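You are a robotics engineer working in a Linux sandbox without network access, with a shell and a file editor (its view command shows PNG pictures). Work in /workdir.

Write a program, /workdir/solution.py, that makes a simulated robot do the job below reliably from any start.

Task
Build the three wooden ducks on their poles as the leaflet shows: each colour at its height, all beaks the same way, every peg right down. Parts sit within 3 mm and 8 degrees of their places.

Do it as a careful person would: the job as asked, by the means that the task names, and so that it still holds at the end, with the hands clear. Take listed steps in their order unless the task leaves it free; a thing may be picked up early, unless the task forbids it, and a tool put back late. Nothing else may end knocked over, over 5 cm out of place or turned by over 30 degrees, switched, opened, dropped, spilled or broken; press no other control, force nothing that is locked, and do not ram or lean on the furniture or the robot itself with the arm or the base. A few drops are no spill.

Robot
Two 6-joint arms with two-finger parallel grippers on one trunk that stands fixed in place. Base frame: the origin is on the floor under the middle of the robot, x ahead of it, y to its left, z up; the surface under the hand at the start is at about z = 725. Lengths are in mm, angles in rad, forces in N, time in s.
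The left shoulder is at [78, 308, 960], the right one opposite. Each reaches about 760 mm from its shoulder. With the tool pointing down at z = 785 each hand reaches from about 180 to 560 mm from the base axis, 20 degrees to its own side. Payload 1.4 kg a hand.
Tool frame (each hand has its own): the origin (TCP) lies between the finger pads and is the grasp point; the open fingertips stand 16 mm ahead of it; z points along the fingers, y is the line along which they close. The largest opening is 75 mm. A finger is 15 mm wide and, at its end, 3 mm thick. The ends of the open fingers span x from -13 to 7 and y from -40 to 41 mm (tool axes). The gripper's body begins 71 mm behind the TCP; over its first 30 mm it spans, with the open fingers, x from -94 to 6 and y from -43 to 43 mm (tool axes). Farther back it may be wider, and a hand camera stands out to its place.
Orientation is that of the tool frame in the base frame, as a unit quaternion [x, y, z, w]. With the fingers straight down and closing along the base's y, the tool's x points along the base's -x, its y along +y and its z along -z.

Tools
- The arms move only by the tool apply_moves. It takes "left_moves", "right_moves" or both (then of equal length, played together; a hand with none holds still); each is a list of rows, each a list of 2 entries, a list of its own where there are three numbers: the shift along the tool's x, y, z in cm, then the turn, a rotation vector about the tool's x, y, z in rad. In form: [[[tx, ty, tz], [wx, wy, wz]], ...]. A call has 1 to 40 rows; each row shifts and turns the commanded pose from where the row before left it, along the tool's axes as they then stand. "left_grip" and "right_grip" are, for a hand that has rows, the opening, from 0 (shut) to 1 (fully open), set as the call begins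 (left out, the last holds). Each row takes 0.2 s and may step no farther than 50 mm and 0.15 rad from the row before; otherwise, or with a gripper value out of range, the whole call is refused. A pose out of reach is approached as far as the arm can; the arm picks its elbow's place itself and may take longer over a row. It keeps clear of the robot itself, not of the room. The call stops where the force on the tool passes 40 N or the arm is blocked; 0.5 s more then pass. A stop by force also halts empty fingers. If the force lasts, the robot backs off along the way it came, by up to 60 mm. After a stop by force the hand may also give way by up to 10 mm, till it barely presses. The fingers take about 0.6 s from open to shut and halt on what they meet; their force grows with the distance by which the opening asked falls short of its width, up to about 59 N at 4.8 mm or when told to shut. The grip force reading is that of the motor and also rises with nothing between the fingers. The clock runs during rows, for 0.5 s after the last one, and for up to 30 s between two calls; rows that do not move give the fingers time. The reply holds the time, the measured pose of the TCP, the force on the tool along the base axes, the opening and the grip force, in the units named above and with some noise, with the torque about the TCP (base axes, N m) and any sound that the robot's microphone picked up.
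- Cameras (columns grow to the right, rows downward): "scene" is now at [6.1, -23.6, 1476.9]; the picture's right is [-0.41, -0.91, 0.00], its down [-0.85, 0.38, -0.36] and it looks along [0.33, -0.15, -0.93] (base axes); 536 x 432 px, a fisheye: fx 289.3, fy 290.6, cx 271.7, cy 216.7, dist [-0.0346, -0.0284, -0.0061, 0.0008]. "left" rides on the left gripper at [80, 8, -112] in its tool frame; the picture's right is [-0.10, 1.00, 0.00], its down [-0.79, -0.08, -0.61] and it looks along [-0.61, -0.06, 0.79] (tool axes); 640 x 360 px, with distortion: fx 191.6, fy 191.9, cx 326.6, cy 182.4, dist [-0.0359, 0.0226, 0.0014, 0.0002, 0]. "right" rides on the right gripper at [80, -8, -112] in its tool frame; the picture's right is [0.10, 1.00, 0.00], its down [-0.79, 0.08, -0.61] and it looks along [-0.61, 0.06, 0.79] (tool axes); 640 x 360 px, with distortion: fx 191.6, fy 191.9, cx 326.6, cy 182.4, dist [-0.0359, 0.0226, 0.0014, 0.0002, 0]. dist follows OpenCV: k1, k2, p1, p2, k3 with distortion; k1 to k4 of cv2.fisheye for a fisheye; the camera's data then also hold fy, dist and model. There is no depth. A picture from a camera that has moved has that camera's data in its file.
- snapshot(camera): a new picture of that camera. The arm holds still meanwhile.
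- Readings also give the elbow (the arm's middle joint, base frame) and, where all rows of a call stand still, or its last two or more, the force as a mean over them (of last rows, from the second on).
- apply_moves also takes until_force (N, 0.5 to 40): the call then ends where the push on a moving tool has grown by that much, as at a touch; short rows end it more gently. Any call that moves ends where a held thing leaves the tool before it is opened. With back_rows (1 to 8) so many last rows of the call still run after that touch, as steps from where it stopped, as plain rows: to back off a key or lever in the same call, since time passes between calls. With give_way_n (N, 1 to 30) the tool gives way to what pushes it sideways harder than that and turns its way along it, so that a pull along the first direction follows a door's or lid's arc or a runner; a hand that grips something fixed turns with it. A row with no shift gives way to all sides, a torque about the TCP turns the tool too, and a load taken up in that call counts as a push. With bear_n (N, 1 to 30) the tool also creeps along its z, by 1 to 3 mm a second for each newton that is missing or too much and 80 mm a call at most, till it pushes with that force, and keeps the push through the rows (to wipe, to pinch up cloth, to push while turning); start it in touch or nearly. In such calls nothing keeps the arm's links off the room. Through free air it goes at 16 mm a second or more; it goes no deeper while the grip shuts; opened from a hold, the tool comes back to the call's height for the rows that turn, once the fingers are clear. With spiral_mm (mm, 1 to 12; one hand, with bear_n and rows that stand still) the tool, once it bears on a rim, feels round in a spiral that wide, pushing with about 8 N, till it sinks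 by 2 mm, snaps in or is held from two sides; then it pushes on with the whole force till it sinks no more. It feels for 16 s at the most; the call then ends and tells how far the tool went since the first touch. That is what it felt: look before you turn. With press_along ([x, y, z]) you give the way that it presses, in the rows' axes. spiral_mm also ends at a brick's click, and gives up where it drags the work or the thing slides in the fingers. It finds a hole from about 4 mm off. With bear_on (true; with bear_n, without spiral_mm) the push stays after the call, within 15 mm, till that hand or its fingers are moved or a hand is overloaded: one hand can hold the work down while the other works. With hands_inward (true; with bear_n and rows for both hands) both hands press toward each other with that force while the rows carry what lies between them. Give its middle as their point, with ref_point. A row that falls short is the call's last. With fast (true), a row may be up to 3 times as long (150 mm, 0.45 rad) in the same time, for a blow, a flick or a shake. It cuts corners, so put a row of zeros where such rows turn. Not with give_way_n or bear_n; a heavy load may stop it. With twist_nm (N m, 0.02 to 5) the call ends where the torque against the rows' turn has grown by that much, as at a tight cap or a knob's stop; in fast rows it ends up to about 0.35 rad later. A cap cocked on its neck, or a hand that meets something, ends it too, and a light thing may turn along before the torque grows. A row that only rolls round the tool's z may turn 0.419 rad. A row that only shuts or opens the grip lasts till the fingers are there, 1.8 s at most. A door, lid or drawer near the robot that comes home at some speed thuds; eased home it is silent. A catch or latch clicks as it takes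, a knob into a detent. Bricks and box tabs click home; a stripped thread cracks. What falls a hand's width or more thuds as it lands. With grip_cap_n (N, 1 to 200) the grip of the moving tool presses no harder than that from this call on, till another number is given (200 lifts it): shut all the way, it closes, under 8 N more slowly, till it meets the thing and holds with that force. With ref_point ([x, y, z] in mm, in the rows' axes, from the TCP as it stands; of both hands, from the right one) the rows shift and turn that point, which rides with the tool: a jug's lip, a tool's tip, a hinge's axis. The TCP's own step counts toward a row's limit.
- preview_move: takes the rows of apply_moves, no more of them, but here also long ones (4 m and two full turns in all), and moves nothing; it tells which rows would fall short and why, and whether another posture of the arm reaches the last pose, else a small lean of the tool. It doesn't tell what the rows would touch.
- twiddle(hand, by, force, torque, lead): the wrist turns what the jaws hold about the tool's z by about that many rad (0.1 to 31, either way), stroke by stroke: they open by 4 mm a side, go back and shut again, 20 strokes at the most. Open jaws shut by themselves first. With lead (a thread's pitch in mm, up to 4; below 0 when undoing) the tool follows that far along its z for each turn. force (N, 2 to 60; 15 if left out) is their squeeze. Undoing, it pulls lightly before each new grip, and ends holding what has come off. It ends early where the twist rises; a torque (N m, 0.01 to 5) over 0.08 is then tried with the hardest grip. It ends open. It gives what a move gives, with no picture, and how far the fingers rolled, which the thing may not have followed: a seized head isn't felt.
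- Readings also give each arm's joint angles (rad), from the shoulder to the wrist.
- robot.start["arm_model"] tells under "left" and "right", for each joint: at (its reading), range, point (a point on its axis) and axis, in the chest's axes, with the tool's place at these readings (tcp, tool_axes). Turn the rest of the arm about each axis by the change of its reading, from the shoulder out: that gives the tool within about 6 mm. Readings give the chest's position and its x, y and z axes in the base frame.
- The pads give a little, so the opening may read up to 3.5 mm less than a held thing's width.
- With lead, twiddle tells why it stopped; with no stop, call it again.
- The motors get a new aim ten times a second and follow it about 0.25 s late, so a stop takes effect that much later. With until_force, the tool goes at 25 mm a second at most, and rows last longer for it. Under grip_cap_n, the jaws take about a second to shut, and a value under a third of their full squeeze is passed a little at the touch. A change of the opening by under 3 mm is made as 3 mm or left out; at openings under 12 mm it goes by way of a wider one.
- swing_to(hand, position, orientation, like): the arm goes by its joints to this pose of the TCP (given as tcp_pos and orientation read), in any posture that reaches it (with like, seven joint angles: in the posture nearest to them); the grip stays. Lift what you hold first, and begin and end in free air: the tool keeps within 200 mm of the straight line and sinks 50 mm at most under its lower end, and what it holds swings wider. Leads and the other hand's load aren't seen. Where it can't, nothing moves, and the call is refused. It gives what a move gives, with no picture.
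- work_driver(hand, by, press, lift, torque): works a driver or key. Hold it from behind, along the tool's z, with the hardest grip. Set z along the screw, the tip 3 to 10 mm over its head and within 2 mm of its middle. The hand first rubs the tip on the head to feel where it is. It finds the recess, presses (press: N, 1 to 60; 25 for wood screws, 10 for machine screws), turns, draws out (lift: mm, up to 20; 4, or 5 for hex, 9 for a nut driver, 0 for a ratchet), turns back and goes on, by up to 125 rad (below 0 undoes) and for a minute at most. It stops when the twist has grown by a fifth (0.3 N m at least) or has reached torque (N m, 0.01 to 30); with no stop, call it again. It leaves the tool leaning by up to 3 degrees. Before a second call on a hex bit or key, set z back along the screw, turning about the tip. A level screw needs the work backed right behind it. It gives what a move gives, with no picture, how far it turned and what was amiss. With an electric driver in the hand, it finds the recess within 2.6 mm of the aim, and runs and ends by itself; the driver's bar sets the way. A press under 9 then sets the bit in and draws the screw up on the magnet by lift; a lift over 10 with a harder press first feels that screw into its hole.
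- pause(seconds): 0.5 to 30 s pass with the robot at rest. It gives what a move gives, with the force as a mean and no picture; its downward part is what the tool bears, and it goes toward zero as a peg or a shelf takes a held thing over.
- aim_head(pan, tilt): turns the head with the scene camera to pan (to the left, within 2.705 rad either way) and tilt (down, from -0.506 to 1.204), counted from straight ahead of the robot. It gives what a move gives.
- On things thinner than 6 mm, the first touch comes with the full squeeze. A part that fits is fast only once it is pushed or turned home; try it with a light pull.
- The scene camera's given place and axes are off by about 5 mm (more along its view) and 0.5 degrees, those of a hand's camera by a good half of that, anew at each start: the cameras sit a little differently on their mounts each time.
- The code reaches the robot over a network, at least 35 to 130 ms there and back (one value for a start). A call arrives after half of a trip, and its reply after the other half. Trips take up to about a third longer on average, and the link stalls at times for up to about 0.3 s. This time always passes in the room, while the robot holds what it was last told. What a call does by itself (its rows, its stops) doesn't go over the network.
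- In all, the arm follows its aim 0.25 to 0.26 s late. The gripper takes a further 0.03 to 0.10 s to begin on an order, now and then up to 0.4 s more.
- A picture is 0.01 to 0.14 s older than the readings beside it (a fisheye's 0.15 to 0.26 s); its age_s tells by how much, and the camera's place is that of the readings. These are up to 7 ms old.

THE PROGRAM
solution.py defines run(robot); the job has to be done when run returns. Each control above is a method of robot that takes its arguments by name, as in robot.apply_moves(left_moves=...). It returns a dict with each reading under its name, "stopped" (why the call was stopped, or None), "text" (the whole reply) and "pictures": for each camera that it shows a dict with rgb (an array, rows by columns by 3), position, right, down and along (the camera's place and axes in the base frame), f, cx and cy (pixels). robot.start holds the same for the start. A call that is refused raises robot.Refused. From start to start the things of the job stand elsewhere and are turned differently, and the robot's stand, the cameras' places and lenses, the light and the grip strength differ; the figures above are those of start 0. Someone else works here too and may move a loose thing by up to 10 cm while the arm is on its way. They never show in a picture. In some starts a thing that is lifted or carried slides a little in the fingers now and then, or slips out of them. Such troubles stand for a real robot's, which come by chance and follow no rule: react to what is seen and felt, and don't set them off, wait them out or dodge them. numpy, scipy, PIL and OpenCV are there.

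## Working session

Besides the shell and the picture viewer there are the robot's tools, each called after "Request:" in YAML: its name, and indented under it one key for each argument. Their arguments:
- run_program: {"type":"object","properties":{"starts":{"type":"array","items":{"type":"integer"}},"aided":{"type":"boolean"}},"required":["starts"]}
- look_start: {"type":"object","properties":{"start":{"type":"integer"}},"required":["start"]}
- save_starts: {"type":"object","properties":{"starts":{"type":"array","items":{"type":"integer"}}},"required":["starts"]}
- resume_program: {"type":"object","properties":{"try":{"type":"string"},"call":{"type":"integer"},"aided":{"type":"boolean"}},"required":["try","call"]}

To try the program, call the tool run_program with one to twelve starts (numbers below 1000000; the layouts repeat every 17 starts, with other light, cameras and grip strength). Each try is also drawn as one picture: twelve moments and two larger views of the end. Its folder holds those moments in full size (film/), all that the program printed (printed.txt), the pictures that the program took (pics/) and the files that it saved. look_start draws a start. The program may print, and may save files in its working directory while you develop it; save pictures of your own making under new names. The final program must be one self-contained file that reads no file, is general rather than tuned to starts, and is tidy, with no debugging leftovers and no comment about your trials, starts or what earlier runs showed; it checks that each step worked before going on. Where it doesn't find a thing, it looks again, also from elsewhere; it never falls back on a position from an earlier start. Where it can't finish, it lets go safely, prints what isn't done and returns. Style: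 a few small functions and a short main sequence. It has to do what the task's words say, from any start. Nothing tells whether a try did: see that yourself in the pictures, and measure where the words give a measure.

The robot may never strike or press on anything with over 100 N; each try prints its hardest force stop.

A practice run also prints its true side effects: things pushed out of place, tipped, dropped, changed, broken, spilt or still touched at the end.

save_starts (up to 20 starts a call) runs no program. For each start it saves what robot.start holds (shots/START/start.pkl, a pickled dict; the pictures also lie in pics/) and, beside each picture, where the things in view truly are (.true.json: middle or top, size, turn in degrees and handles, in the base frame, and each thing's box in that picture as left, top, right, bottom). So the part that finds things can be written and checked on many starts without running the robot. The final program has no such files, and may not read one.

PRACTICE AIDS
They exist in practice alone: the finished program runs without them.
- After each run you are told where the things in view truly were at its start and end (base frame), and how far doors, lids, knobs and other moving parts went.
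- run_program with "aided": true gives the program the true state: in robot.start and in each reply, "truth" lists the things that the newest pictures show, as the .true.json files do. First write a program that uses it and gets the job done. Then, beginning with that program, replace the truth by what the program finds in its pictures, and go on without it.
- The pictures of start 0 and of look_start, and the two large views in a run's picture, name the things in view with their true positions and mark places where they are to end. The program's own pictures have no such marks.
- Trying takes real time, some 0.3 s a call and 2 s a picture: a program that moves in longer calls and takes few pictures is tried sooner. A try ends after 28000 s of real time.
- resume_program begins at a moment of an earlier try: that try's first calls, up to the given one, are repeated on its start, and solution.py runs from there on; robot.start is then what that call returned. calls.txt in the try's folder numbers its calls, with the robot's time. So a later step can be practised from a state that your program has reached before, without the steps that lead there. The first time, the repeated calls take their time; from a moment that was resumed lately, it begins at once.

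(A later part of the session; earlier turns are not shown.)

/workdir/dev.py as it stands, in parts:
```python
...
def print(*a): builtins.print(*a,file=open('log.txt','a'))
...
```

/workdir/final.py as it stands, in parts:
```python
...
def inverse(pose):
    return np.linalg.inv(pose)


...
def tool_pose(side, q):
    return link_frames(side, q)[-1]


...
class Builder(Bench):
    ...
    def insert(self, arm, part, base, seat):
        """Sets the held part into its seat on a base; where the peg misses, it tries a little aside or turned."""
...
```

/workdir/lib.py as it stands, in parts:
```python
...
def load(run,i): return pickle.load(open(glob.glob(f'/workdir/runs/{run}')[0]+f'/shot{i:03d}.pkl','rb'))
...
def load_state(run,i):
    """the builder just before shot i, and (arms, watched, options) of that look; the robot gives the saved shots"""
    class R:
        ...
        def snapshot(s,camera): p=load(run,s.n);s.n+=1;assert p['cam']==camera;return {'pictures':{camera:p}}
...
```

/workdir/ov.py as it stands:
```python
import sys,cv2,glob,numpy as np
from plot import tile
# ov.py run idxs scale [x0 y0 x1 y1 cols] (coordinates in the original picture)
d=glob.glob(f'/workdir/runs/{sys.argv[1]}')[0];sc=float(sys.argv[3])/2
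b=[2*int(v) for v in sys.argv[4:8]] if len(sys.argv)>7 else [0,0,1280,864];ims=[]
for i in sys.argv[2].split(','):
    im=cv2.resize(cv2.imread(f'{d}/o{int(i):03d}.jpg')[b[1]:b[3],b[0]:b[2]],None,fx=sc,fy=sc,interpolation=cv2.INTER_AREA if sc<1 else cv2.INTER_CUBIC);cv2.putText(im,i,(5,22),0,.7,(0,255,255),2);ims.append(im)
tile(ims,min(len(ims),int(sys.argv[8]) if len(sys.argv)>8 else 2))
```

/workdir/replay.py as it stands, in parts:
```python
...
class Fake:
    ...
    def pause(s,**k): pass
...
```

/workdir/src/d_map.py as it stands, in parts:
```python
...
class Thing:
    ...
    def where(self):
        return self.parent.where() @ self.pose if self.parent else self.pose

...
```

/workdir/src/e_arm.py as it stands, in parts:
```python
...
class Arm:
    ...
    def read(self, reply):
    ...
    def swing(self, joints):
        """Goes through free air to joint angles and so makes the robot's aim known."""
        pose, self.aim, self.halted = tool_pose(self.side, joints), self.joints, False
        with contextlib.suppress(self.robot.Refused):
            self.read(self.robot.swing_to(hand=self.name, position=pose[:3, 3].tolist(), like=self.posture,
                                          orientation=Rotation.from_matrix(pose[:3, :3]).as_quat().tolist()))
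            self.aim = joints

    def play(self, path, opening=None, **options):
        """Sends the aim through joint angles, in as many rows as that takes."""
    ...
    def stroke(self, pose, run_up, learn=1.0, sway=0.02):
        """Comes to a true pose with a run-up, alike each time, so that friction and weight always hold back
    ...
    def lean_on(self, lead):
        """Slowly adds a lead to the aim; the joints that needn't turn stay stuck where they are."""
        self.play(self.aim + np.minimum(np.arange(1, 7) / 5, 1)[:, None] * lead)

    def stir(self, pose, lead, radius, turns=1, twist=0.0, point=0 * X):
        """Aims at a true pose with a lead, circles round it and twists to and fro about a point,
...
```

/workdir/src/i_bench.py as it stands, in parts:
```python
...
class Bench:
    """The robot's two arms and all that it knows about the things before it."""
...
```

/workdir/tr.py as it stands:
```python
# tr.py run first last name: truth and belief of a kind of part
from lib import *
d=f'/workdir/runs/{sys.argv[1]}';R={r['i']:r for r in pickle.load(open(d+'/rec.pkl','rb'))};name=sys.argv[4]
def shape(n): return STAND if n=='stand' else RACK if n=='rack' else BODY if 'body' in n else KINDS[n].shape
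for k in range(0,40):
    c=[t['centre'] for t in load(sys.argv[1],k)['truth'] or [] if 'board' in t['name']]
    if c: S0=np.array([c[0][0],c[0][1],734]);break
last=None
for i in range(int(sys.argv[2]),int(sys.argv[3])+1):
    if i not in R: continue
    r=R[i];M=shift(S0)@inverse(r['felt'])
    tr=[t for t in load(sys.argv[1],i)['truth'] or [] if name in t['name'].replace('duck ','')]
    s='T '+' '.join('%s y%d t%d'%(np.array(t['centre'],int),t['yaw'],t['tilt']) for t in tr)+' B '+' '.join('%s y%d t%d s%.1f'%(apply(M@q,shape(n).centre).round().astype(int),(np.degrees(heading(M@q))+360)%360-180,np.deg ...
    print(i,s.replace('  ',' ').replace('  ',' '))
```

```bash
cd /workdir && python3 ov.py 048_start105 186,187,198,199,206,207,208,210 1.6 150 0 550 230 2; cat plot.py | head -20
```

```text
import cv2,numpy as np
COL=[(200,0,0),(0,0,220),(0,150,0),(0,140,220),(150,0,150),(90,90,90)]
def panel(series,w=520,h=300,title=''):
    im=np.full((h,w,3),255,np.uint8)
    xs=np.concatenate([s[0] for s in series]);ys=np.concatenate([s[1] for s in series])
    x0,x1,y0,y1=xs.min(),xs.max()+1e-9,ys.min(),ys.max()+1e-9
    f=lambda x,y:(int(45+(x-x0)/(x1-x0)*(w-55)),int(h-20-(y-y0)/(y1-y0)*(h-40)))
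    for y in np.linspace(y0,y1,5): cv2.line(im,f(x0,y),f(x1,y),(225,225,225));cv2.putText(im,'%.3g'%y,(2,f(x0,y)[1]+4),0,.38,(0,0,0))
    for x in np.linspace(x0,x1,5): cv2.putText(im,'%.3g'%x,(f(x,y0)[0]-12,h-4),0,.38,(0,0,0))
    for (x,y),c in zip(series,COL*3):
        p=[f(a,b) for a,b in zip(x,y)]
        for a,b in zip(p,p[1:]): cv2.line(im,a,b,c,1,cv2.LINE_AA)
        for a in p: cv2.circle(im,a,2,c,-1)
    cv2.putText(im,title,(50,14),0,.5,(0,0,0));return im
def tile(ims,cols,path='/workdir/v/a.png'):
    ims=list(ims);h=max(i.shape[0] for i in ims);w=max(i.shape[1] for i in ims)
    ims=[np.pad(i,((0,h-i.shape[0]),(0,w-i.shape[1]),(0,0))) for i in ims]
    while len(ims)%cols: ims.append(ims[0]*0)
    cv2.imwrite(path,np.vstack([np.hstack(ims[i:i+cols]) for i in range(0,len(ims),cols)]))
```

```bash
cd /workdir && python3 tr.py 048_start105 184 212 neck | cut -c1-260; python3 tr.py 048_start105 184 212 "yellow body" | cut -c1-200
```

```text
184 T [558 1 876] y-1 t0 [ 559 -192 906] y-177 t0 [455 -41 741] y116 t90 B [455 -41 741] y-63 t89 s0.8
185 T [558 1 876] y-1 t0 [ 559 -192 906] y-177 t0 [457 -45 741] y116 t90 B [456 -44 741] y-63 t89 s0.9
186 T [558 1 876] y-1 t0 [ 559 -192 906] y-177 t0 [559 -89 977] y-176 t179 B [558 2 876] y-90 t0 s0.8 [559 -88 977] y-87 t0 s0.7 [ 559 -192 906] y-87 t0 s0.7
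187 T [558 1 876] y-1 t0 [ 559 -192 906] y-177 t0 [559 -89 977] y-176 t179 B [558 2 876] y-90 t0 s0.8 [559 -88 977] y-87 t0 s0.7 [ 559 -192 906] y-87 t0 s0.7
188 T [558 1 876] y-1 t0 [ 559 -192 906] y-177 t0 [ 559 -100 959] y-177 t179 B [558 2 876] y-90 t0 s0.6 [559 -99 959] y-88 t0 s0.8 [ 559 -192 906] y-87 t0 s0.7
189 T [558 1 876] y-1 t0 [ 559 -192 906] y-177 t0 [ 559 -100 959] y-177 t179 B [558 2 876] y-90 t0 s0.6 [559 -99 959] y-88 t0 s0.8 [ 559 -192 906] y-87 t0 s0.7
190 T [558 1 876] y-1 t0 [ 559 -192 906] y-177 t0 [558 -96 946] y-177 t179 B [558 2 876] y-90 t0 s0.3 [558 -97 948] y-86 t1 s0.6 [ 558 -192 906] y-86 t0 s0.5
191 T [558 1 876] y-1 t0 [ 559 -192 906] y-177 t0 [558 -96 946] y-177 t179 B [558 2 876] y-90 t0 s0.3 [558 -97 948] y-86 t1 s0.6 [ 558 -192 906] y-86 t0 s0.5
192 T [558 1 876] y-1 t0 [ 559 -192 906] y-177 t0 [558 -92 949] y-178 t177 B [558 2 876] y-90 t0 s0.3 [559 -94 950] y-87 t0 s0.5 [ 558 -192 906] y-86 t0 s0.6
193 T [558 1 876] y-1 t0 [ 559 -192 906] y-177 t0 [558 -92 949] y-178 t177 B [558 2 876] y-90 t0 s0.3 [559 -94 950] y-87 t0 s0.5 [ 558 -192 906] y-86 t0 s0.6
194 T [558 1 876] y-1 t0 [ 559 -192 906] y-177 t0 [557 -93 948] y-179 t177 B [558 2 876] y-90 t0 s0.2 [557 -93 949] y-86 t2 s0.6 [ 559 -192 906] y-86 t0 s0.6
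195 T [558 1 876] y-1 t0 [ 559 -192 906] y-177 t0 [557 -93 948] y-179 t177 B [558 2 876] y-90 t0 s0.2 [557 -93 949] y-86 t2 s0.6 [ 559 -192 906] y-86 t0 s0.6
196 T [558 1 876] y-1 t0 [ 559 -192 906] y-177 t0 [558 -97 950] y179 t179 B [558 2 876] y-90 t0 s0.3 [559 -97 951] y-88 t0 s0.6 [ 559 -192 906] y-86 t0 s0.3
197 T [558 1 876] y-1 t0 [ 559 -192 906] y-177 t0 [558 -97 950] y179 t179 B [558 2 876] y-90 t0 s0.3 [559 -97 951] y-88 t0 s0.6 [ 559 -192 906] y-86 t0 s0.3
198 T [558 1 876] y-1 t0 [ 559 -192 906] y-177 t0 [558 -96 953] y179 t179 B [558 2 876] y-90 t0 s0.2 [558 -97 954] y-87 t0 s0.6 [ 559 -192 906] y-86 t0 s0.5
199 T [558 1 876] y-1 t0 [ 559 -192 906] y-177 t0 [558 -96 953] y179 t179 B [558 2 876] y-90 t0 s0.2 [558 -97 954] y-87 t0 s0.6 [ 559 -192 906] y-86 t0 s0.5
200 T [558 1 876] y-1 t0 [ 559 -192 906] y-177 t0 [ 561 -100 946] y179 t179 B [558 2 876] y-91 t0 s0.3 [ 561 -100 947] y-87 t0 s0.6 [ 559 -192 906] y-86 t0 s0.3
201 T [558 1 876] y-1 t0 [ 559 -192 906] y-177 t0 [ 561 -100 946] y179 t179 B [558 2 876] y-91 t0 s0.3 [ 561 -100 947] y-87 t0 s0.6 [ 559 -192 906] y-86 t0 s0.3
202 T [558 1 876] y-1 t0 [ 559 -192 906] y-177 t0 [ 562 -101 947] y177 t177 B [558 2 876] y-91 t0 s0.4 [ 562 -101 948] y-89 t2 s0.6 [ 559 -192 906] y-86 t0 s0.3
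203 T [558 1 876] y-1 t0 [ 559 -192 906] y-177 t0 [ 562 -101 947] y177 t177 B [558 2 876] y-91 t0 s0.4 [ 562 -101 948] y-89 t2 s0.6 [ 559 -192 906] y-86 t0 s0.3
204 T [558 1 876] y-1 t0 [ 559 -192 906] y-177 t0 [562 -98 946] y177 t178 B [558 2 876] y-90 t0 s0.3 [563 -99 947] y-89 t0 s0.6 [ 559 -192 906] y-86 t0 s0.3
205 T [558 1 876] y-1 t0 [ 559 -192 906] y-177 t0 [562 -98 946] y177 t178 B [558 2 876] y-90 t0 s0.3 [563 -99 947] y-89 t0 s0.6 [ 559 -192 906] y-86 t0 s0.3
206 T [558 1 876] y-1 t0 [ 559 -192 906] y-177 t0 [ 554 -118 925] y161 t90 B [558 1 876] y-91 t0 s0.2 [559 -96 937] y-86 t1 s0.4 [ 559 -193 906] y-86 t0 s0.3
207 T [558 1 876] y-1 t0 [ 559 -192 906] y-177 t0 [ 554 -118 925] y161 t90 B [558 1 876] y-91 t0 s0.2 [559 -96 937] y-86 t1 s0.4 [ 559 -193 906] y-86 t0 s0.3
208 T [558 1 876] y-1 t0 [ 559 -192 906] y-177 t0 [ 554 -118 925] y161 t90 B [557 2 876] y-90 t0 s0.8
209 T [558 1 876] y-1 t0 [ 559 -192 906] y-177 t0 [ 554 -118 925] y161 t90 B [557 2 876] y-90 t0 s0.9
210 T [558 1 876] y-1 t0 [ 559 -192 906] y-177 t0 [ 554 -118 925] y161 t90 B [559 -96 937] y-86 t1 s0.1 [ 558 -192 906] y-86 t0 s0.9
211 T [558 1 876] y-1 t0 [ 559 -192 906] y-177 t0 [ 554 -118 925] y161 t90 B [557 2 876] y-91 t0 s0.8 [559 -96 937] y-86 t1 s0.2
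212 T [558 1 876] y-1 t0 [ 559 -192 906] y-177 t0 [ 554 -118 925] y161 t90 B [ 559 -192 906] y-86 t0 s0.8
184 T [ 558 -122 910] y-87 t0 B 
185 T [ 558 -122 910] y-87 t0 B 
186 T [ 558 -122 910] y-87 t0 B [ 559 -121 911] y-87 t0 s0.8
187 T [ 558 -122 910] y-87 t0 B [ 559 -121 911] y-87 t0 s0.8
188 T [ 558 -122 910] y-87 t0 B [ 559 -121 911] y-87 t0 s0.7
189 T [ 558 -122 910] y-87 t0 B [ 559 -121 911] y-87 t0 s0.7
190 T [ 558 -122 910] y-87 t0 B [ 558 -121 913] y-87 t0 s0.7
191 T [ 558 -122 910] y-87 t0 B [ 558 -121 913] y-87 t0 s0.7
192 T [ 558 -122 910] y-87 t0 B [ 558 -121 913] y-87 t0 s0.6
193 T [ 558 -122 910] y-87 t0 B [ 558 -121 913] y-87 t0 s0.6
194 T [ 558 -122 910] y-87 t0 B [ 558 -122 914] y-88 t1 s0.7
195 T [ 558 -122 910] y-87 t0 B [ 558 -122 914] y-88 t1 s0.7
196 T [ 558 -122 910] y-87 t0 B [ 558 -122 915] y-87 t1 s0.8
197 T [ 558 -122 910] y-87 t0 B [ 558 -122 915] y-87 t1 s0.8
198 T [ 558 -122 910] y-87 t0 B [ 558 -122 915] y-87 t1 s0.7
199 T [ 558 -122 910] y-87 t0 B [ 558 -122 915] y-87 t1 s0.7
200 T [ 558 -122 911] y-89 t1 B [ 559 -122 916] y-89 t2 s0.8
201 T [ 558 -122 911] y-89 t1 B [ 559 -122 916] y-89 t2 s0.8
202 T [ 559 -122 910] y-89 t0 B [ 559 -123 916] y-90 t1 s0.8
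203 T [ 559 -122 910] y-89 t0 B [ 559 -123 916] y-90 t1 s0.8
204 T [ 558 -125 911] y-89 t2 B [ 560 -126 917] y-88 t2 s0.7
205 T [ 558 -125 911] y-89 t2 B [ 560 -126 917] y-88 t2 s0.7
206 T [ 558 -122 910] y-89 t0 B [ 559 -122 910] y-87 t0 s0.4
207 T [ 558 -122 910] y-89 t0 B [ 559 -122 910] y-87 t0 s0.4
208 T [ 558 -122 910] y-89 t0 B 
209 T [ 558 -122 910] y-89 t0 B 
210 T [ 558 -122 910] y-89 t0 B [ 559 -122 910] y-88 t0 s0.8
211 T [ 558 -122 910] y-89 t0 B [ 559 -122 910] y-88 t0 s0.7
212 T [ 558 -122 910] y-89 t0 B [ 559 -121 910] y-88 t0 s0.6
```

View /workdir/v/a.png

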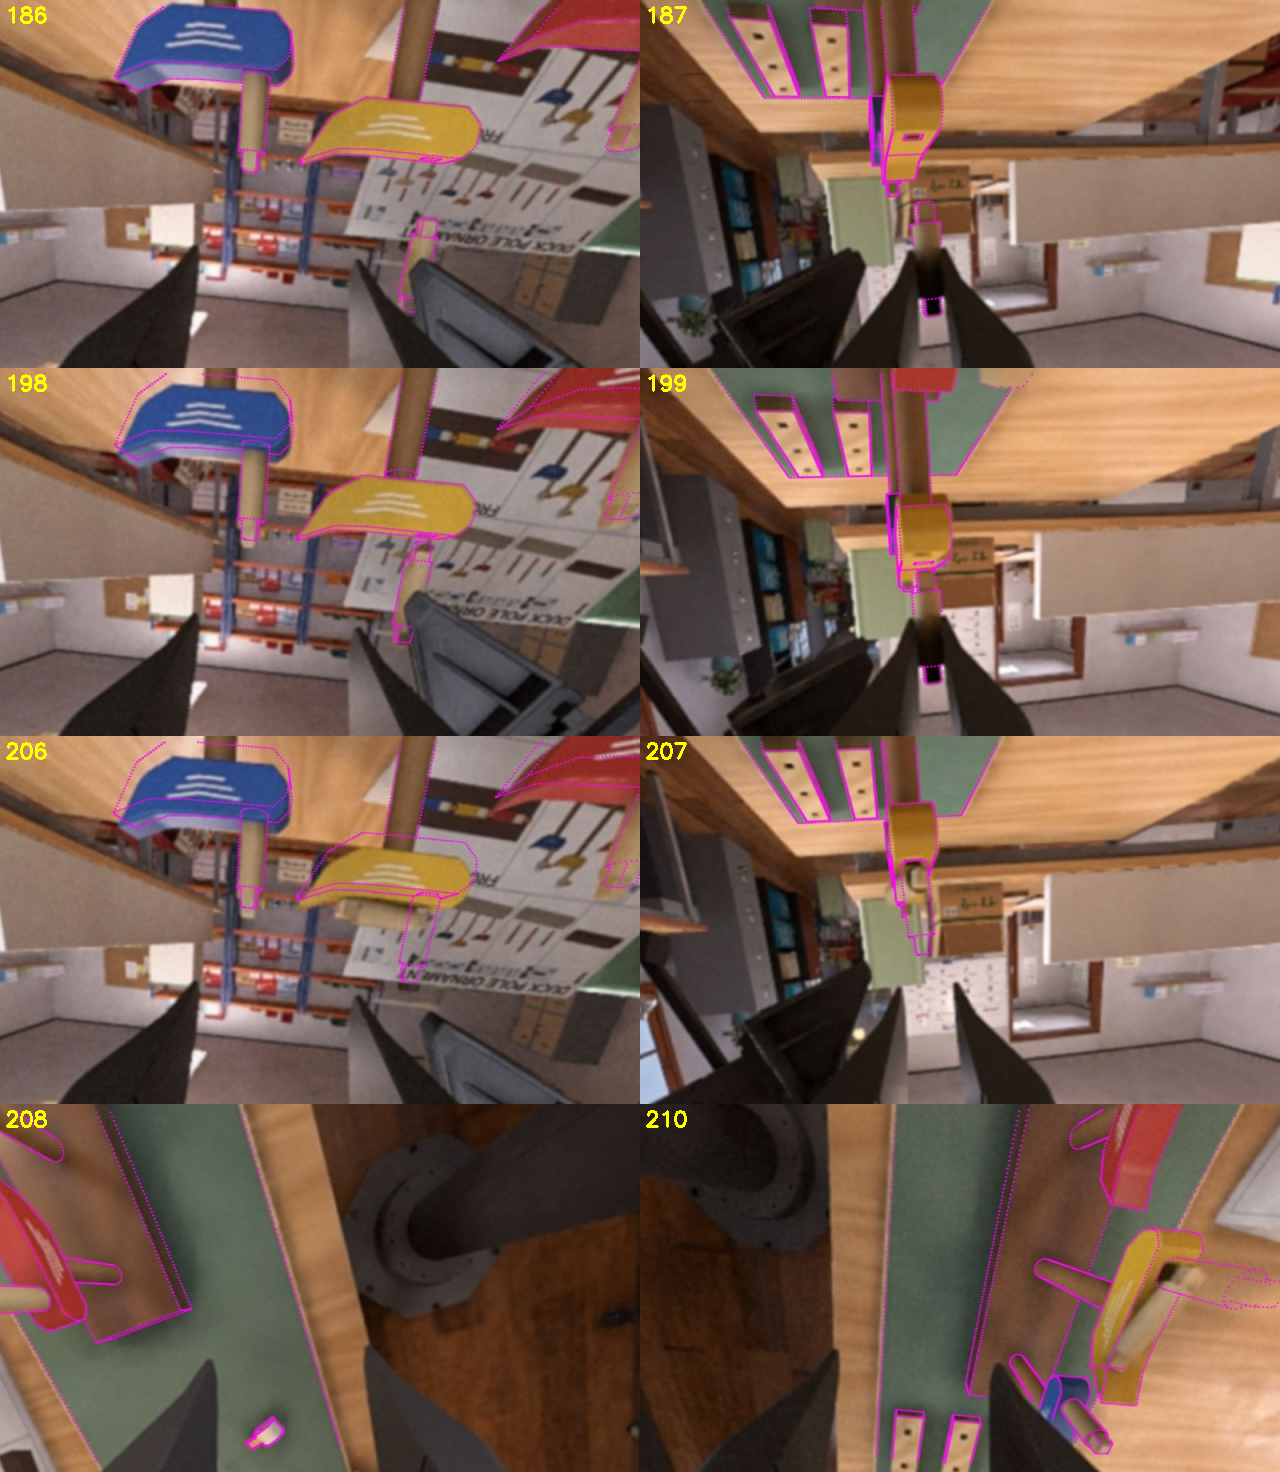

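```bash
cd /workdir && cat > t54.py <<'E'
from lib import *
run=sys.argv[1];R={r['i']:r for r in pickle.load(open(f'runs/{run}/rec.pkl','rb'))}
for i in range(int(sys.argv[2]),int(sys.argv[3]),2):
    p=load(run,i);c=p['cam'];print(i,c,np.array(p['position']),np.array(p['along'])*100,np.array(p['read'][c+'_joint angles'])*1000,R[i]['cam'][:3,3],'age',p.get('age_s'))
E
python3 t54.py 048_start105 186 208; python3 ov.py 048_start105 186,188,190,198 1.0 0 0 640 360 2
```

```text
186 right [ 381.4 -168.4  945.3] [96.12 -1.28 27.57] [ 401.  113.    0. 2152. -279. 1986.  222.] [ 373.87 -165.65  946.89] age 0.031
188 right [ 381.1 -168.3  944.9] [96.15 -1.24 27.47] [ 403.  115.    0. 2154. -279. 1986.  222.] [ 373.75 -165.63  946.89] age 0.018
190 right [ 380.5 -168.6  943.7] [96.22 -1.21 27.2 ] [ 403.  115.    0. 2155. -279. 1988.  222.] [ 373.74 -165.62  946.91] age 0.015
192 right [ 380.3 -168.6  943.4] [96.25 -1.19 27.11] [ 403.  115.    0. 2157. -279. 1988.  222.] [ 373.7  -165.63  946.95] age 0.044
194 right [ 380.3 -168.5  943.1] [96.27 -1.17 27.04] [ 403.  117.    0. 2157. -279. 1988.  222.] [ 373.69 -165.66  946.96] age 0.034
196 right [ 380.2 -168.5  942.8] [96.29 -1.16 26.97] [ 403.  117.    0. 2159. -279. 1988.  222.] [ 373.67 -165.69  947.01] age 0.023
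198 right [ 380.  -168.5  942.6] [96.3  -1.16 26.91] [ 403.  117.    0. 2159. -281. 1988.  222.] [ 373.66 -165.69  947.06] age 0.042
200 right [ 379.6 -168.7  942.1] [96.32 -1.17 26.86] [ 405.  117.    0. 2159. -281. 1988.  222.] [ 373.65 -165.71  947.07] age 0.045
202 right [ 379.5 -168.7  941.8] [96.34 -1.18 26.81] [ 405.  119.    0. 2161. -281. 1988.  222.] [ 373.63 -165.7   947.07] age 0.015
204 right [ 379.4 -168.7  941.6] [96.35 -1.19 26.76] [ 405.  119.    0. 2161. -281. 1988.  222.] [ 373.62 -165.71  947.07] age 0.022
206 right [ 379.5 -168.4  941.4] [96.35 -1.19 26.74] [ 405.  119.    0. 2161. -281. 1988.  222.] [ 373.59 -165.67  947.08] age 0.021
```

View /workdir/v/a.png

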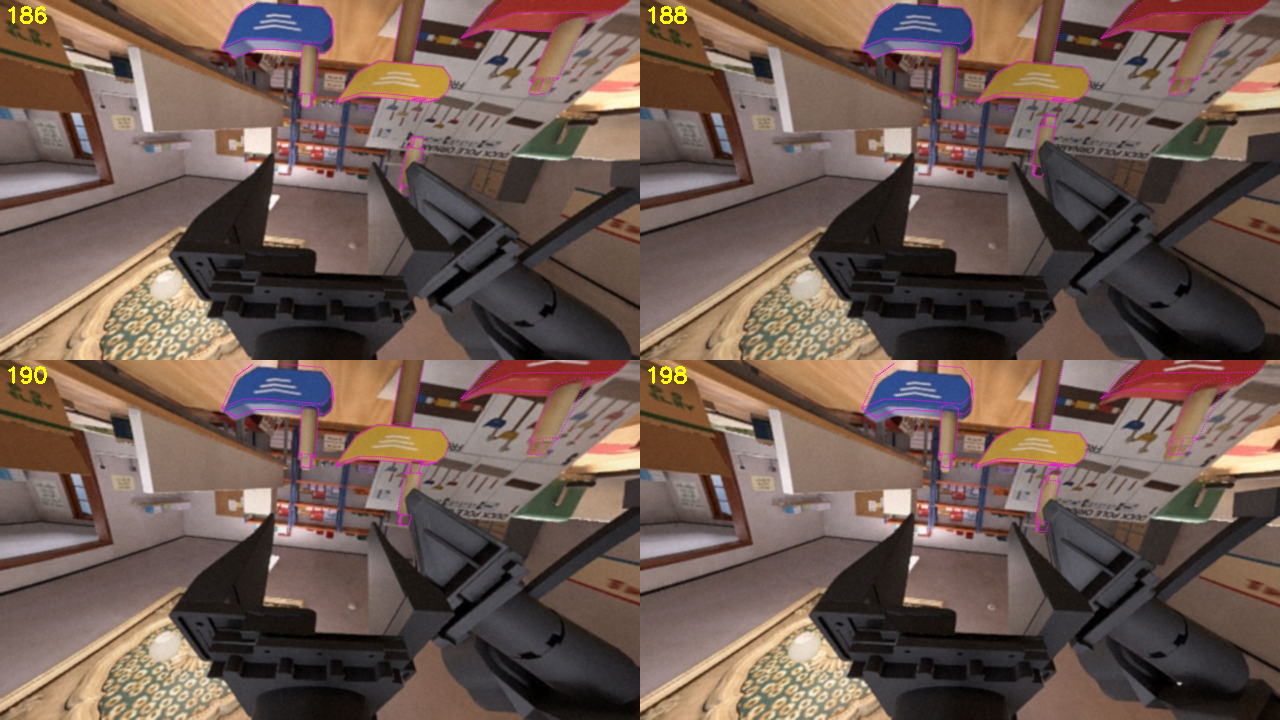

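```bash
cd /workdir && cat > t55.py <<'E'
from lib import *
run=sys.argv[1]
for f in sorted(glob.glob(f'runs/{run}/st*.pkl')):
    i=int(f[-7:-4])
    if not int(sys.argv[2])<=i<=int(sys.argv[3]): continue
    b,(arms,_,_)=load_state(run,i);a=b.arms[int(sys.argv[4])]
    if a not in arms: continue
    E=tool_pose(a.side,a.joints)@inverse(tool_pose(a.side,a.aim));p=tool_pose(a.side,a.joints)[:3,3]
    print(i,'q',a.joints,'dq',((a.joints-a.aim)*1000).round().astype(int),'d',(p-tool_pose(a.side,a.aim)[:3,3]).round().astype(int),'rot',(Rotation.from_matrix(E[:3,:3]).as_rotvec()*1000).round().astype(int))
E
python3 t55.py 048_start102 196 290 1 | cut -c1-170; sed -n '503,520p' runs/048_start102/calls.txt | cut -c1-200
```

```text
197 q [ 0.93  0.09  2.24 -0.46  2.28  0.33] dq [-14 -18 -26  38 -17  -1] d [ 4 -1 11] rot [7 0 2]
199 q [ 0.93  0.09  2.24 -0.46  2.28  0.33] dq [-14 -18 -26  38 -17  -1] d [ 4 -1 11] rot [7 0 2]
201 q [ 0.93  0.09  2.24 -0.46  2.28  0.33] dq [-14 -18 -26  38 -17  -1] d [ 4 -1 11] rot [7 0 2]
203 q [ 0.93  0.09  2.24 -0.46  2.28  0.33] dq [-14 -18 -26  38 -17  -1] d [ 4 -1 11] rot [7 0 2]
205 q [ 0.93  0.09  2.24 -0.46  2.28  0.33] dq [-14 -18 -26  38 -17  -1] d [ 4 -1 11] rot [7 0 2]
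209 q [ 0.3   0.7   0.74  1.37  1.49 -0.28] dq [-10  30 -76  43   4  -1] d [ 4 -4  6] rot [ -3  -4 -11]
210 q [ 0.14  0.87  0.65  1.14  1.2  -0.66] dq [  0  34 -89  51   6   0] d [ 3 -1  7] rot [-5 -4 -3]
211 q [ 1.02  0.93  1.15  1.03  1.72 -1.2 ] dq [ -1 -27  13  18 -13   0] d [-3 -3  9] rot [ 4 13 -1]
212 q [ 1.01  0.99  1.17  0.94  1.73 -1.22] dq [ -2 -22 -14  22 -15  -2] d [ 1  4 12] rot [19  5  1]
213 q [ 1.01  1.04  1.19  0.87  1.74 -1.21] dq [ -1 -16 -16  21 -11   1] d [ 1  4 10] rot [16  3 -2]
214 q [ 1.01  1.04  1.2   0.87  1.74 -1.21] dq [ -2 -16 -14  19 -11   0] d [ 1  4 10] rot [16  3 -2]
215 q [-0.08  0.52  1.93  0.65  1.43  1.27] dq [  2 -15 -26  33  13  -8] d [ 4 -2  9] rot [-14  -8   9]
216 q [-0.08  0.6   1.97  0.55  1.44  1.28] dq [  3  -7 -34  37  -4   5] d [7 1 9] rot [ 4 -4 -3]
217 q [-0.08  0.64  1.99  0.49  1.44  1.28] dq [  0 -13 -27  33   4  -1] d [ 6 -1  8] rot [-4 -6  0]
218 q [ 0.44 -0.13  2.47  0.15  1.54  0.02] dq [-17  10 -33  38 -15   1] d [ 3 -1  4] rot [ 5 18 -8]
219 q [ 0.38  0.34  1.8   0.88  1.54 -0.43] dq [  0  -3 -19  20 -11   1] d [1 2 5] rot [11  2  0]
220 q [-0.12  0.51  1.93  0.67  1.41  1.22] dq [ -7 -12 -13  17   4 -10] d [ 2 -3  6] rot [-5 -8  3]
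221 q [-0.11  0.59  1.95  0.6   1.39  1.22] dq [ -8  -9 -34  42   7 -15] d [ 5 -5  9] rot [-7 -4  6]
222 q [-0.1   0.64  1.99  0.49  1.39  1.24] dq [ -5 -14 -30  36   4  -8] d [ 7 -3  9] rot [-5 -8  3]
223 q [-0.1   0.64  1.99  0.48  1.39  1.24] dq [ -6 -16 -25  33   6  -6] d [ 6 -4  9] rot [-7 -8 -1]
224 q [-0.1   0.65  1.99  0.48  1.39  1.24] dq [ -7 -10 -25  33   4  -7] d [ 5 -4  7] rot [-5 -2 -1]
225 q [ 0.89  0.69  1.62  0.74  1.7  -1.47] dq [-15 -13 -38  43 -17  -1] d [ 6  2 12] rot [ 16   8 -12]
226 q [ 0.9   0.75  1.66  0.65  1.7  -1.48] dq [-12 -19 -19  27  -1 -15] d [ 7  1 12] rot [ 8 -6  2]
227 q [ 0.9   0.79  1.67  0.6   1.7  -1.48] dq [ -8 -23 -18  28  -6  -6] d [ 5  2 12] rot [13 -3 -2]
228 q [ 0.99  0.62  1.49  0.87  1.51 -0.48] dq [-19  21 -16  21  -3 -21] d [ 6 -6 -4] rot [-21  13   2]
229 q [0.91 0.69 1.38 0.65 2.03 0.97] dq [ -4  -8 -17  27 -19 -19] d [-1  0  7] rot [-2 14 19]
230 q [ 1.12  0.89  1.49  0.85  2.23 -1.17] dq [-13 -18 -19  13 -16   0] d [5 3 8] rot [ 29   4 -15]
231 q [ 1.11  0.95  1.53  0.77  2.24 -1.21] dq [ -5 -26 -10  12 -18  -4] d [2 5 9] rot [26  7 -4]
232 q [ 1.09  1.01  1.55  0.69  2.25 -1.23] dq [ -3 -29   1   9 -21  -6] d [1 4 8] rot [24 12 -1]
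233 q [ 1.09  1.02  1.55  0.69  2.27 -1.23] dq [ -5 -21   1   8  -9  -8] d [2 2 7] rot [11  5  1]
234 q [-0.1   0.7   1.13  1.33  0.89  1.49] dq [ -5  10 -40  34  14  -7] d [ 2 -4  4] rot [-14   0   1]
236 q [-0.08  0.72  1.17  1.26  0.85  1.5 ] dq [ -7  11 -56  39 -14 -11] d [ 5 -2 12] rot [ 13 -15   1]
238 q [-0.1   0.69  1.28  1.16  0.86  1.5 ] dq [ -3   9 -38  22 -13  11] d [5 0 8] rot [ 13  -2 -11]
240 q [-0.1   0.69  1.24  1.18  0.88  1.5 ] dq [ -4  31 -71  42  -8  -3] d [ 8 -2  6] rot [ 8 -1 -2]
242 q [-0.1   0.68  1.27  1.15  0.85  1.52] dq [ -2  30 -70  35 -17   9] d [9 0 7] rot [17  0 -8]
244 q [-0.08  0.83  1.    1.37  0.91  1.35] dq [ -2  43 -96  42  -4  11] d [11 -1  5] rot [  3  -5 -12]
246 q [-0.09  0.55  1.48  0.95  0.89  1.72] dq [ -1  27 -61  26 -10  12] d [10  0  6] rot [11 -2 -8]
248 q [-0.1   0.7   1.25  1.16  0.85  1.5 ] dq [ -1  36 -81  41 -10   9] d [11 -1  7] rot [10  0 -8]
250 q [-0.1   0.72  1.1   1.32  0.84  1.5 ] dq [  -4   41 -103   55   -9  -12] d [10 -2 10] rot [  8 -16   5]
252 q [ 0.18  0.44  1.26  0.9   1.08 -0.65] dq [-17  74 -94  51 -19  -2] d [12 -3 -5] rot [ 9 33 -5]
253 q [0.29 0.52 1.15 1.08 1.72 0.47] dq [ -17   72 -103   50  -15  -17] d [12 -2 -2] rot [ 1 24  4]
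254 q [-0.1   0.72  1.1   1.32  0.87  1.5 ] dq [ -3  39 -89  49  16  -2] d [ 9 -4  4] rot [-17  -1  -2]
256 q [ 0.3   0.46  1.08  1.32  1.25 -0.86] dq [ -17   76 -104   50  -11   -1] d [12 -1 -2] rot [  3  25 -13]
257 q [0.38 0.73 0.8  1.09 1.72 0.37] dq [ -18   60 -132   73  -16  -15] d [ 9 -4  7] rot [5 6 2]
258 q [-0.1   0.7   1.22  1.29  0.89  1.5 ] dq [-7 19 24 21 53 -4] d [ -8  -7 -21] rot [-46  66  -2]
260 q [-0.09  0.71  1.27  1.22  0.83  1.51] dq [ -9   8  33  16 -23  -8] d [-9 -1 -8] rot [27 49 -4]
262 q [-0.08  0.72  1.2   1.25  0.9   1.47] dq [ -8  20  30  23  24 -16] d [-10  -5 -19] rot [-19  64   4]
264 q [-0.08  0.73  1.24  1.2   0.89  1.47] dq [-4 28 37 16 24 -3] d [-10  -3 -24] rot [-17  81  -2]
266 q [-0.12  0.74  1.04  1.42  0.91  1.43] dq [ 2 11 57  1 32  9] d [ -9  -1 -22] rot [-23  77  -4]
280 q [ 0.93  1.03  1.24  0.16  0.91 -0.56] dq [  8 -19 119 -55 -34  47] d [-24 -13 -22] rot [-28  84   3]
281 q [ 0.95  1.12  1.17  0.12  0.93 -0.53] dq [ 11 -28 120 -67 -32  46] d [-23 -10 -16] rot [-13  70   5]
282 q [ 0.96  1.18  1.08  0.1   0.95 -0.57] dq [  11  -49  127 -113  -46   38] d [-18   0   1] rot [43 37 20]
283 q [1.24 1.05 1.18 0.22 2.05 0.65] dq [  9  -3  67  35 -64  45] d [-23 -14 -29] rot [-47  95  23]
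503 1199.8 s snapshot
504 1202.9 s apply_moves
505 1203.1 s snapshot
506 1222.8 s apply_moves
507 1222.9 s snapshot
508 1226.5 s apply_moves
509 1226.7 s snapshot
510 1230.3 s apply_moves
511 1230.4 s snapshot
512 1234.4 s apply_moves
513 1234.5 s snapshot
514 1238.3 s apply_moves
515 1239.5 s apply_moves
516 1239.7 s snapshot
517 1242.2 s apply_moves
518 1251.2 s apply_moves
519 1251.3 s snapshot
520 1255.0 s apply_moves
```

```bash
cd /workdir && grep -rh "joints allow" runs/0[0-2]*/*.txt 2>/dev/null | sed 's/[0-9.]\+/N/g' | cut -c1-260 | sort | uniq -c | sort -rn | head -5; grep -v "stops so far" runs/048_start102/log.txt | sed 's/  */ /g; s/\[ /[/g' | cut -c1-150 | awk '/shot 260/{c++} c>=1' | head -62; ls runs/048_start102/film; tail -5 runs/048_start102/calls.txt
```

```text
      1 right joints allow a turn about the tool's z of: [N, -N]
      1 left joints allow a turn about the tool's z of: [N, -N]
 shot 260 lr [0. 0.2 0.1] [0.6 0.8 1.8] felt 0.89 stand 0.90 middle p 0.94 blue bod 0.94 head 0.79 neck 0.78 t 2.8
 again felt 0.62 -> 0.99 172 -> 280
 again neck 0.61 -> 0.67 51 -> 57
 shot 262 lr [0.6 0.7 -0.9] [-0. -1.2 -0.2] felt 0.99 stand 0.99 middle p 0.98 blue bod 0.89 head 0.74 neck 0.61 t 3.1
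 hover 5 [-1.02 -0.27 0.51] [-1.1 -0.44 0. ] [0.64 0.35 -1.65]
 lean [-2.95 -2.8 -6.29]
 pressed [-0.05 -0.67 -10. ]
 shot 264 lr [-0.1 -0.1 0. ] [0.1 1.5 -0. ] felt 0.99 stand 0.99 middle p 0.98 blue bod 0.73 head 0.74 neck 0.85 t 0.9
 seat [-1.92 -0.3 -8.33] [-1.18 -1.61 -2.09]
 shot 266 lr [0. 0. -0.1] [0.6 1.4 0.2] felt 0.99 stand 0.97 head 0.85 t 0.8
 after 0.85 [0.01 0.06 0.91 -0.03 0. -2.21]
PICK head left cost 2.9 level 1 skew 0.00 at [0. 0. 20.6] z [-0.01 -0.37 -0.93] call 689
DEV right [29.72 36.16 -55.07 56.83 71.58 34.62]
 again head 0.29 -> 0.66 25 -> 69
 shot 268 l [2.3 3. 4. ] felt 0.84 head 0.66 t 1.0
 shot 269 l [0.1 -0.6 0.8] felt 0.89 head 0.74 t 0.4
 again head 0.62 -> 0.64 59 -> 63
 shot 270 l [-0.5 -0.5 0.2] felt 1.00 head 0.62 t 0.8
 grasp miss [-0.48 -1.62 2.6 0.01 0.35 0.18]
 again head 0.63 -> 0.66 58 -> 63
 shot 271 l [-0. -0.1 0. ] felt 0.99 head 0.63 t 0.7
 grasp miss [0.04 -0.29 0.36 -0.3 0.18 0.03]
 width 17.3 17.8
 again head 0.65 -> 0.87 44 -> 50
 shot 272 l [0.4 0.1 0.1] felt 1.00 head 0.65 t 0.7
TO 73 cost 2.5 [379.45 -6.63 736. ] z [0.02 0.02 -1. ] call 702
 again felt 0.38 -> 0.99 51 -> 130
 again stand 0.64 -> 0.62 83 -> 82
 again head 0.33 -> 0.51 31 -> 22
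 shot 273 l [2.6 -3.2 7.3] felt 0.99 stand 0.64 head 0.33 t 2.1
 again head 0.51 -> 0.76 39 -> 51
 shot 274 l [0.6 0. -0.1] felt 0.99 stand 0.70 head 0.76 t 0.7
MISHAP the head has slid in the fingers call 706
TO 78 cost 2.3 [378.43 244.15 736. ] z [0.03 -0.08 -1. ] call 708
 shot 275 l [-0.4 -0.9 0.5] felt 1.00 head 0.77 t 0.2
 shot 276 l [0.6 -1.4 0.4] felt 0.98 head 0.77 t 0.3
 shot 277 l [-0.4 -0.5 -0.1] felt 0.97 head 0.86 t 0.2
 lowest 731.0843936336828
 again stand 0.64 -> 0.96 48 -> 63
 shot 278 l [0. 3.4 0.4] felt 1.00 stand 0.96 head 0.84 t 1.1
 again head 0.54 -> 0.69 71 -> 87
 shot 279 l [1.4 0.6 1.8] felt 1.00 head 0.69 t 0.6
PICK head right cost 0.9 level 0 skew 0.00 at [-7.74 0. 16.99] z [-0.16 0.75 -0.64] call 720
DEV right [8.05 -18.57 118.72 -55. -33.81 46.79]
 shot 280 r [2. -1.1 -0.6] felt 0.96 head 0.82 t 0.2
 again head 0.54 -> 0.60 26 -> 33
 shot 281 r [0.4 -0.2 0.1] felt 0.99 head 0.54 t 0.5
 again felt 0.63 -> 0.71 41 -> 48
 again head 0.54 -> 0.75 31 -> 50
 shot 282 r [0.8 -0.3 0.6] felt 0.97 head 0.75 t 0.6
MISHAP the head has moved call 727
PICK head right cost 0.7 level 0 skew 0.00 at [9.1 6.2 15.91] z [0.68 0.34 -0.65] call 729
DEV right [9.37 -3.14 66.64 34.6 -63.97 45.02]
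 shot 283 r [0.6 -1.3 -1. ] felt 0.91 stand 0.89 head 0.75 t 0.2
TEXT 732 right hand out of reach, approached as far as the arm can: row 3 (row 3: the arm would meet the robot's body; short by 14.0 mm and 0.0 rad)
MISHAP the right arm did not get there: it fell short call 732
TEXT 736 right hand out of reach, approached as far as the arm can: row 1 (row 1: the arm would meet the robot's body; short by 5.0 mm and 0.017 rad)
MISHAP the right arm did not get there: it fell short call 736
TEXT 740 right hand out of reach, approached as far as the arm can: row 1 (row 1: the arm would meet the robot's body; short by 6.0 mm and 0.017 rad)
MISHAP the right arm did not get there: it fell short call 740
TEXT 744 right hand out of reach, approached as far as the arm can: row 1 (row 1: the arm would meet the robot's body; short by 7.0 mm and 0.017 rad)
MISHAP the right arm did not get there: it fell short call 744
00_0s.png
01_30s.png
02_116s.png
03_181s.png
04_296s.png
05_428s.png
06_671s.png
07_930s.png
08_1157s.png
09_1358s.png
10_1700s.png
11_1911s.png
758 1896.4 s apply_moves
759 1897.5 s pause
760 1898.7 s apply_moves
761 1907.8 s apply_moves
762 1910.5 s apply_moves
```

View /workdir/runs/048_start102/film.png

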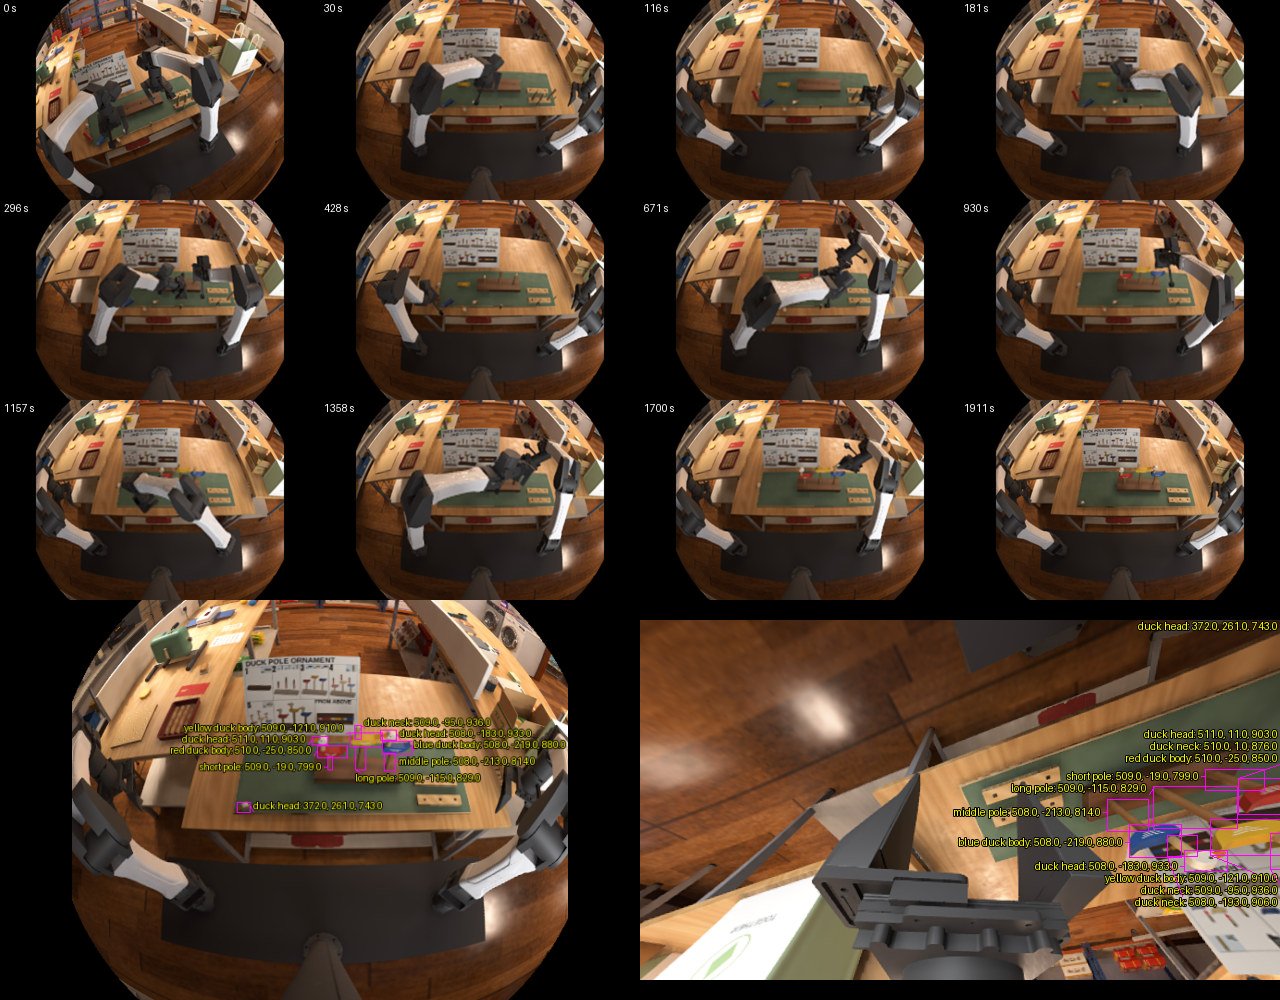

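```bash
cd /workdir && sed -n '728,762p' runs/048_start102/calls.txt | awk '{printf "%s:%s ",$1,$4}'; echo; cat > t56.py <<'E'
from lib import *
for run in sys.argv[1:]:
  rows=[[],[]]
  for f in sorted(glob.glob(f'runs/{run}/st*.pkl')):
    i=int(f[-7:-4]);b,(arms,_,_)=load_state(run,i)
    for k,a in enumerate(b.arms):
        if a in arms:
            E=tool_pose(a.side,a.joints)@inverse(tool_pose(a.side,a.aim));p=tool_pose(a.side,a.joints)[:3,3]
            rows[k].append(np.r_[p-tool_pose(a.side,a.aim)[:3,3],Rotation.from_matrix(E[:3,:3]).as_rotvec()*1000])
  for k in (0,1): print(run,'LR'[k],' | '.join(' '.join('%d'%v for v in np.median(c,0).round()) for c in np.array_split(np.array(rows[k]),6)))
E
python3 t56.py 048_start102 048_start103 048_start104 048_start109 048_start110
```

```text
728:pause 729:apply_moves 730:apply_moves 731:snapshot 732:apply_moves 733:pause 734:swing_to 735:swing_to 736:apply_moves 737:pause 738:swing_to 739:swing_to 740:apply_moves 741:pause 742:swing_to 743:swing_to 744:apply_moves 745:pause 746:swing_to 747:apply_moves 748:pause 749:swing_to 750:apply_moves 751:pause 752:apply_moves 753:pause 754:apply_moves 755:pause 756:apply_moves 757:pause 758:apply_moves 759:pause 760:apply_moves 761:apply_moves 762:apply_moves 
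048_start102 L -2 3 3 1 0 -3 | 1 1 4 0 -7 -3 | 1 -1 7 -13 0 -7 | 0 1 7 -4 1 6 | 0 1 7 -7 -12 -2 | 0 0 4 -7 -9 -2
048_start102 R 0 -1 2 2 -2 1 | -1 -1 5 0 3 -3 | 1 -1 5 5 -1 -1 | 4 -1 6 2 1 0 | 4 -1 9 4 0 -1 | 5 -2 4 5 12 -2
048_start103 L 1 2 5 4 -7 8 | 0 -1 6 -4 -7 -2 | -1 -1 7 -2 -7 2 | 1 0 10 -1 -11 7 | -1 -1 8 -2 -9 3 | -2 -1 6 3 1 -1
048_start103 R 0 0 4 -3 -4 -1 | 1 1 4 0 -2 -2 | 1 -1 7 -6 -3 -9 | 3 0 8 2 -14 2 | -2 -2 1 -10 2 -3 | 1 0 6 -5 -6 0
048_start104 L 0 0 4 -3 -1 -5 | 0 0 5 3 2 8 | 1 -1 6 0 -9 3 | 0 1 8 -5 -9 0 | 0 -1 5 -3 -6 1 | -1 -1 3 -5 -6 5
048_start104 R -2 0 1 -1 -2 -2 | 0 1 1 3 -2 1 | -1 2 4 6 1 2 | -1 2 8 5 -5 7 | -2 3 3 5 2 0 | -2 2 4 1 -5 -1
048_start109 L 0 1 4 -1 -11 6 | -1 1 3 -3 -1 0 | 1 0 6 -4 -8 -2 | 1 -1 6 -3 -4 -1 | 2 1 7 -3 -7 7 | -1 2 5 5 3 9
048_start109 R -1 0 2 1 1 -1 | 2 -1 2 -2 -1 0 | -1 -1 7 -3 -1 2 | 1 -1 7 -1 -4 -1 | 2 0 7 0 -5 -1 | 2 0 5 2 -8 -4
048_start110 L -1 4 4 6 -3 10 | -1 2 3 0 -2 -2 | -3 2 3 3 2 3 | -1 0 4 -1 1 4 | -2 0 4 3 8 5 | 0 0 4 -1 0 1
048_start110 R 0 0 2 2 -2 -3 | 0 -1 -1 6 1 0 | 0 -1 2 3 -3 2 | 0 -2 0 2 2 2 | 0 -1 0 3 4 0 | 0 0 -3 -1 5 0
```

```bash
cd /workdir && cat > solution.py <<'E'
import sys
sys.path.insert(0,'/workdir')
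from lib import *
def run(robot):
    b=Bench(robot);a=b.arms[1]
    s=robot.snapshot(camera='right');print([k for k in s if k!='text']);print(s['text'][:300])
    for x in b.arms: x.swing(x.joints);x.play([x.parking])
    q=np.array([-0.1,0.66,1.25,1.16,0.85,1.5]);a.play([q]*2);a.swing(q);goal=a.where()
    give,drift=a.give(goal[:3,3]);ru=give*14/drift[2]
    def rep(t):
        p=tool_pose(a.side,a.joints);r=tool_pose(a.side,a.aim);print(t,((a.joints-a.aim)*1000).round(),(p-r)[:3,3].round(1))
    for k in range(41):
        a.stroke(goal,ru,0)
        if k%10==0: rep('stroke %d'%k)
    t=robot.pause(seconds=.5)['time_s'];a.swing(a.aim);print('swing took',robot.pause(seconds=.5)['time_s']-t);a.stroke(goal,ru,0);rep('after swing')
    for k in range(21):
        a.stir(goal,give,3,1,0.06,goal[:3,3])
        if k%10==0: a.stroke(goal,ru,0);rep('stir %d'%k)
    a.swing(a.aim);a.stroke(goal,ru,0);rep('after swing')
    for k in range(21):
        a.lean_on(give*2);a.lean_on(-give*2)
        if k%10==0: a.stroke(goal,ru,0);rep('lean %d'%k)
    a.swing(a.aim);a.stroke(goal,ru,0);rep('after swing')
    for k in range(11):
        a.play([a.parking]*2);a.play([q]*2)
        if k%5==0: a.stroke(goal,ru,0);rep('travel %d'%k)
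    a.swing(a.aim);a.stroke(goal,ru,0);rep('after swing')
    l=b.arms[0]
    for k in range(41):
        l.play([l.parking+0.05*(k%2)]*3)
        if k%20==0: a.read(robot.pause(seconds=.5));rep('idle %d'%k);a.stroke(goal,ru,0);rep('  stroke')
    a.play([a.parking])
E
```

```text
(no output)
```

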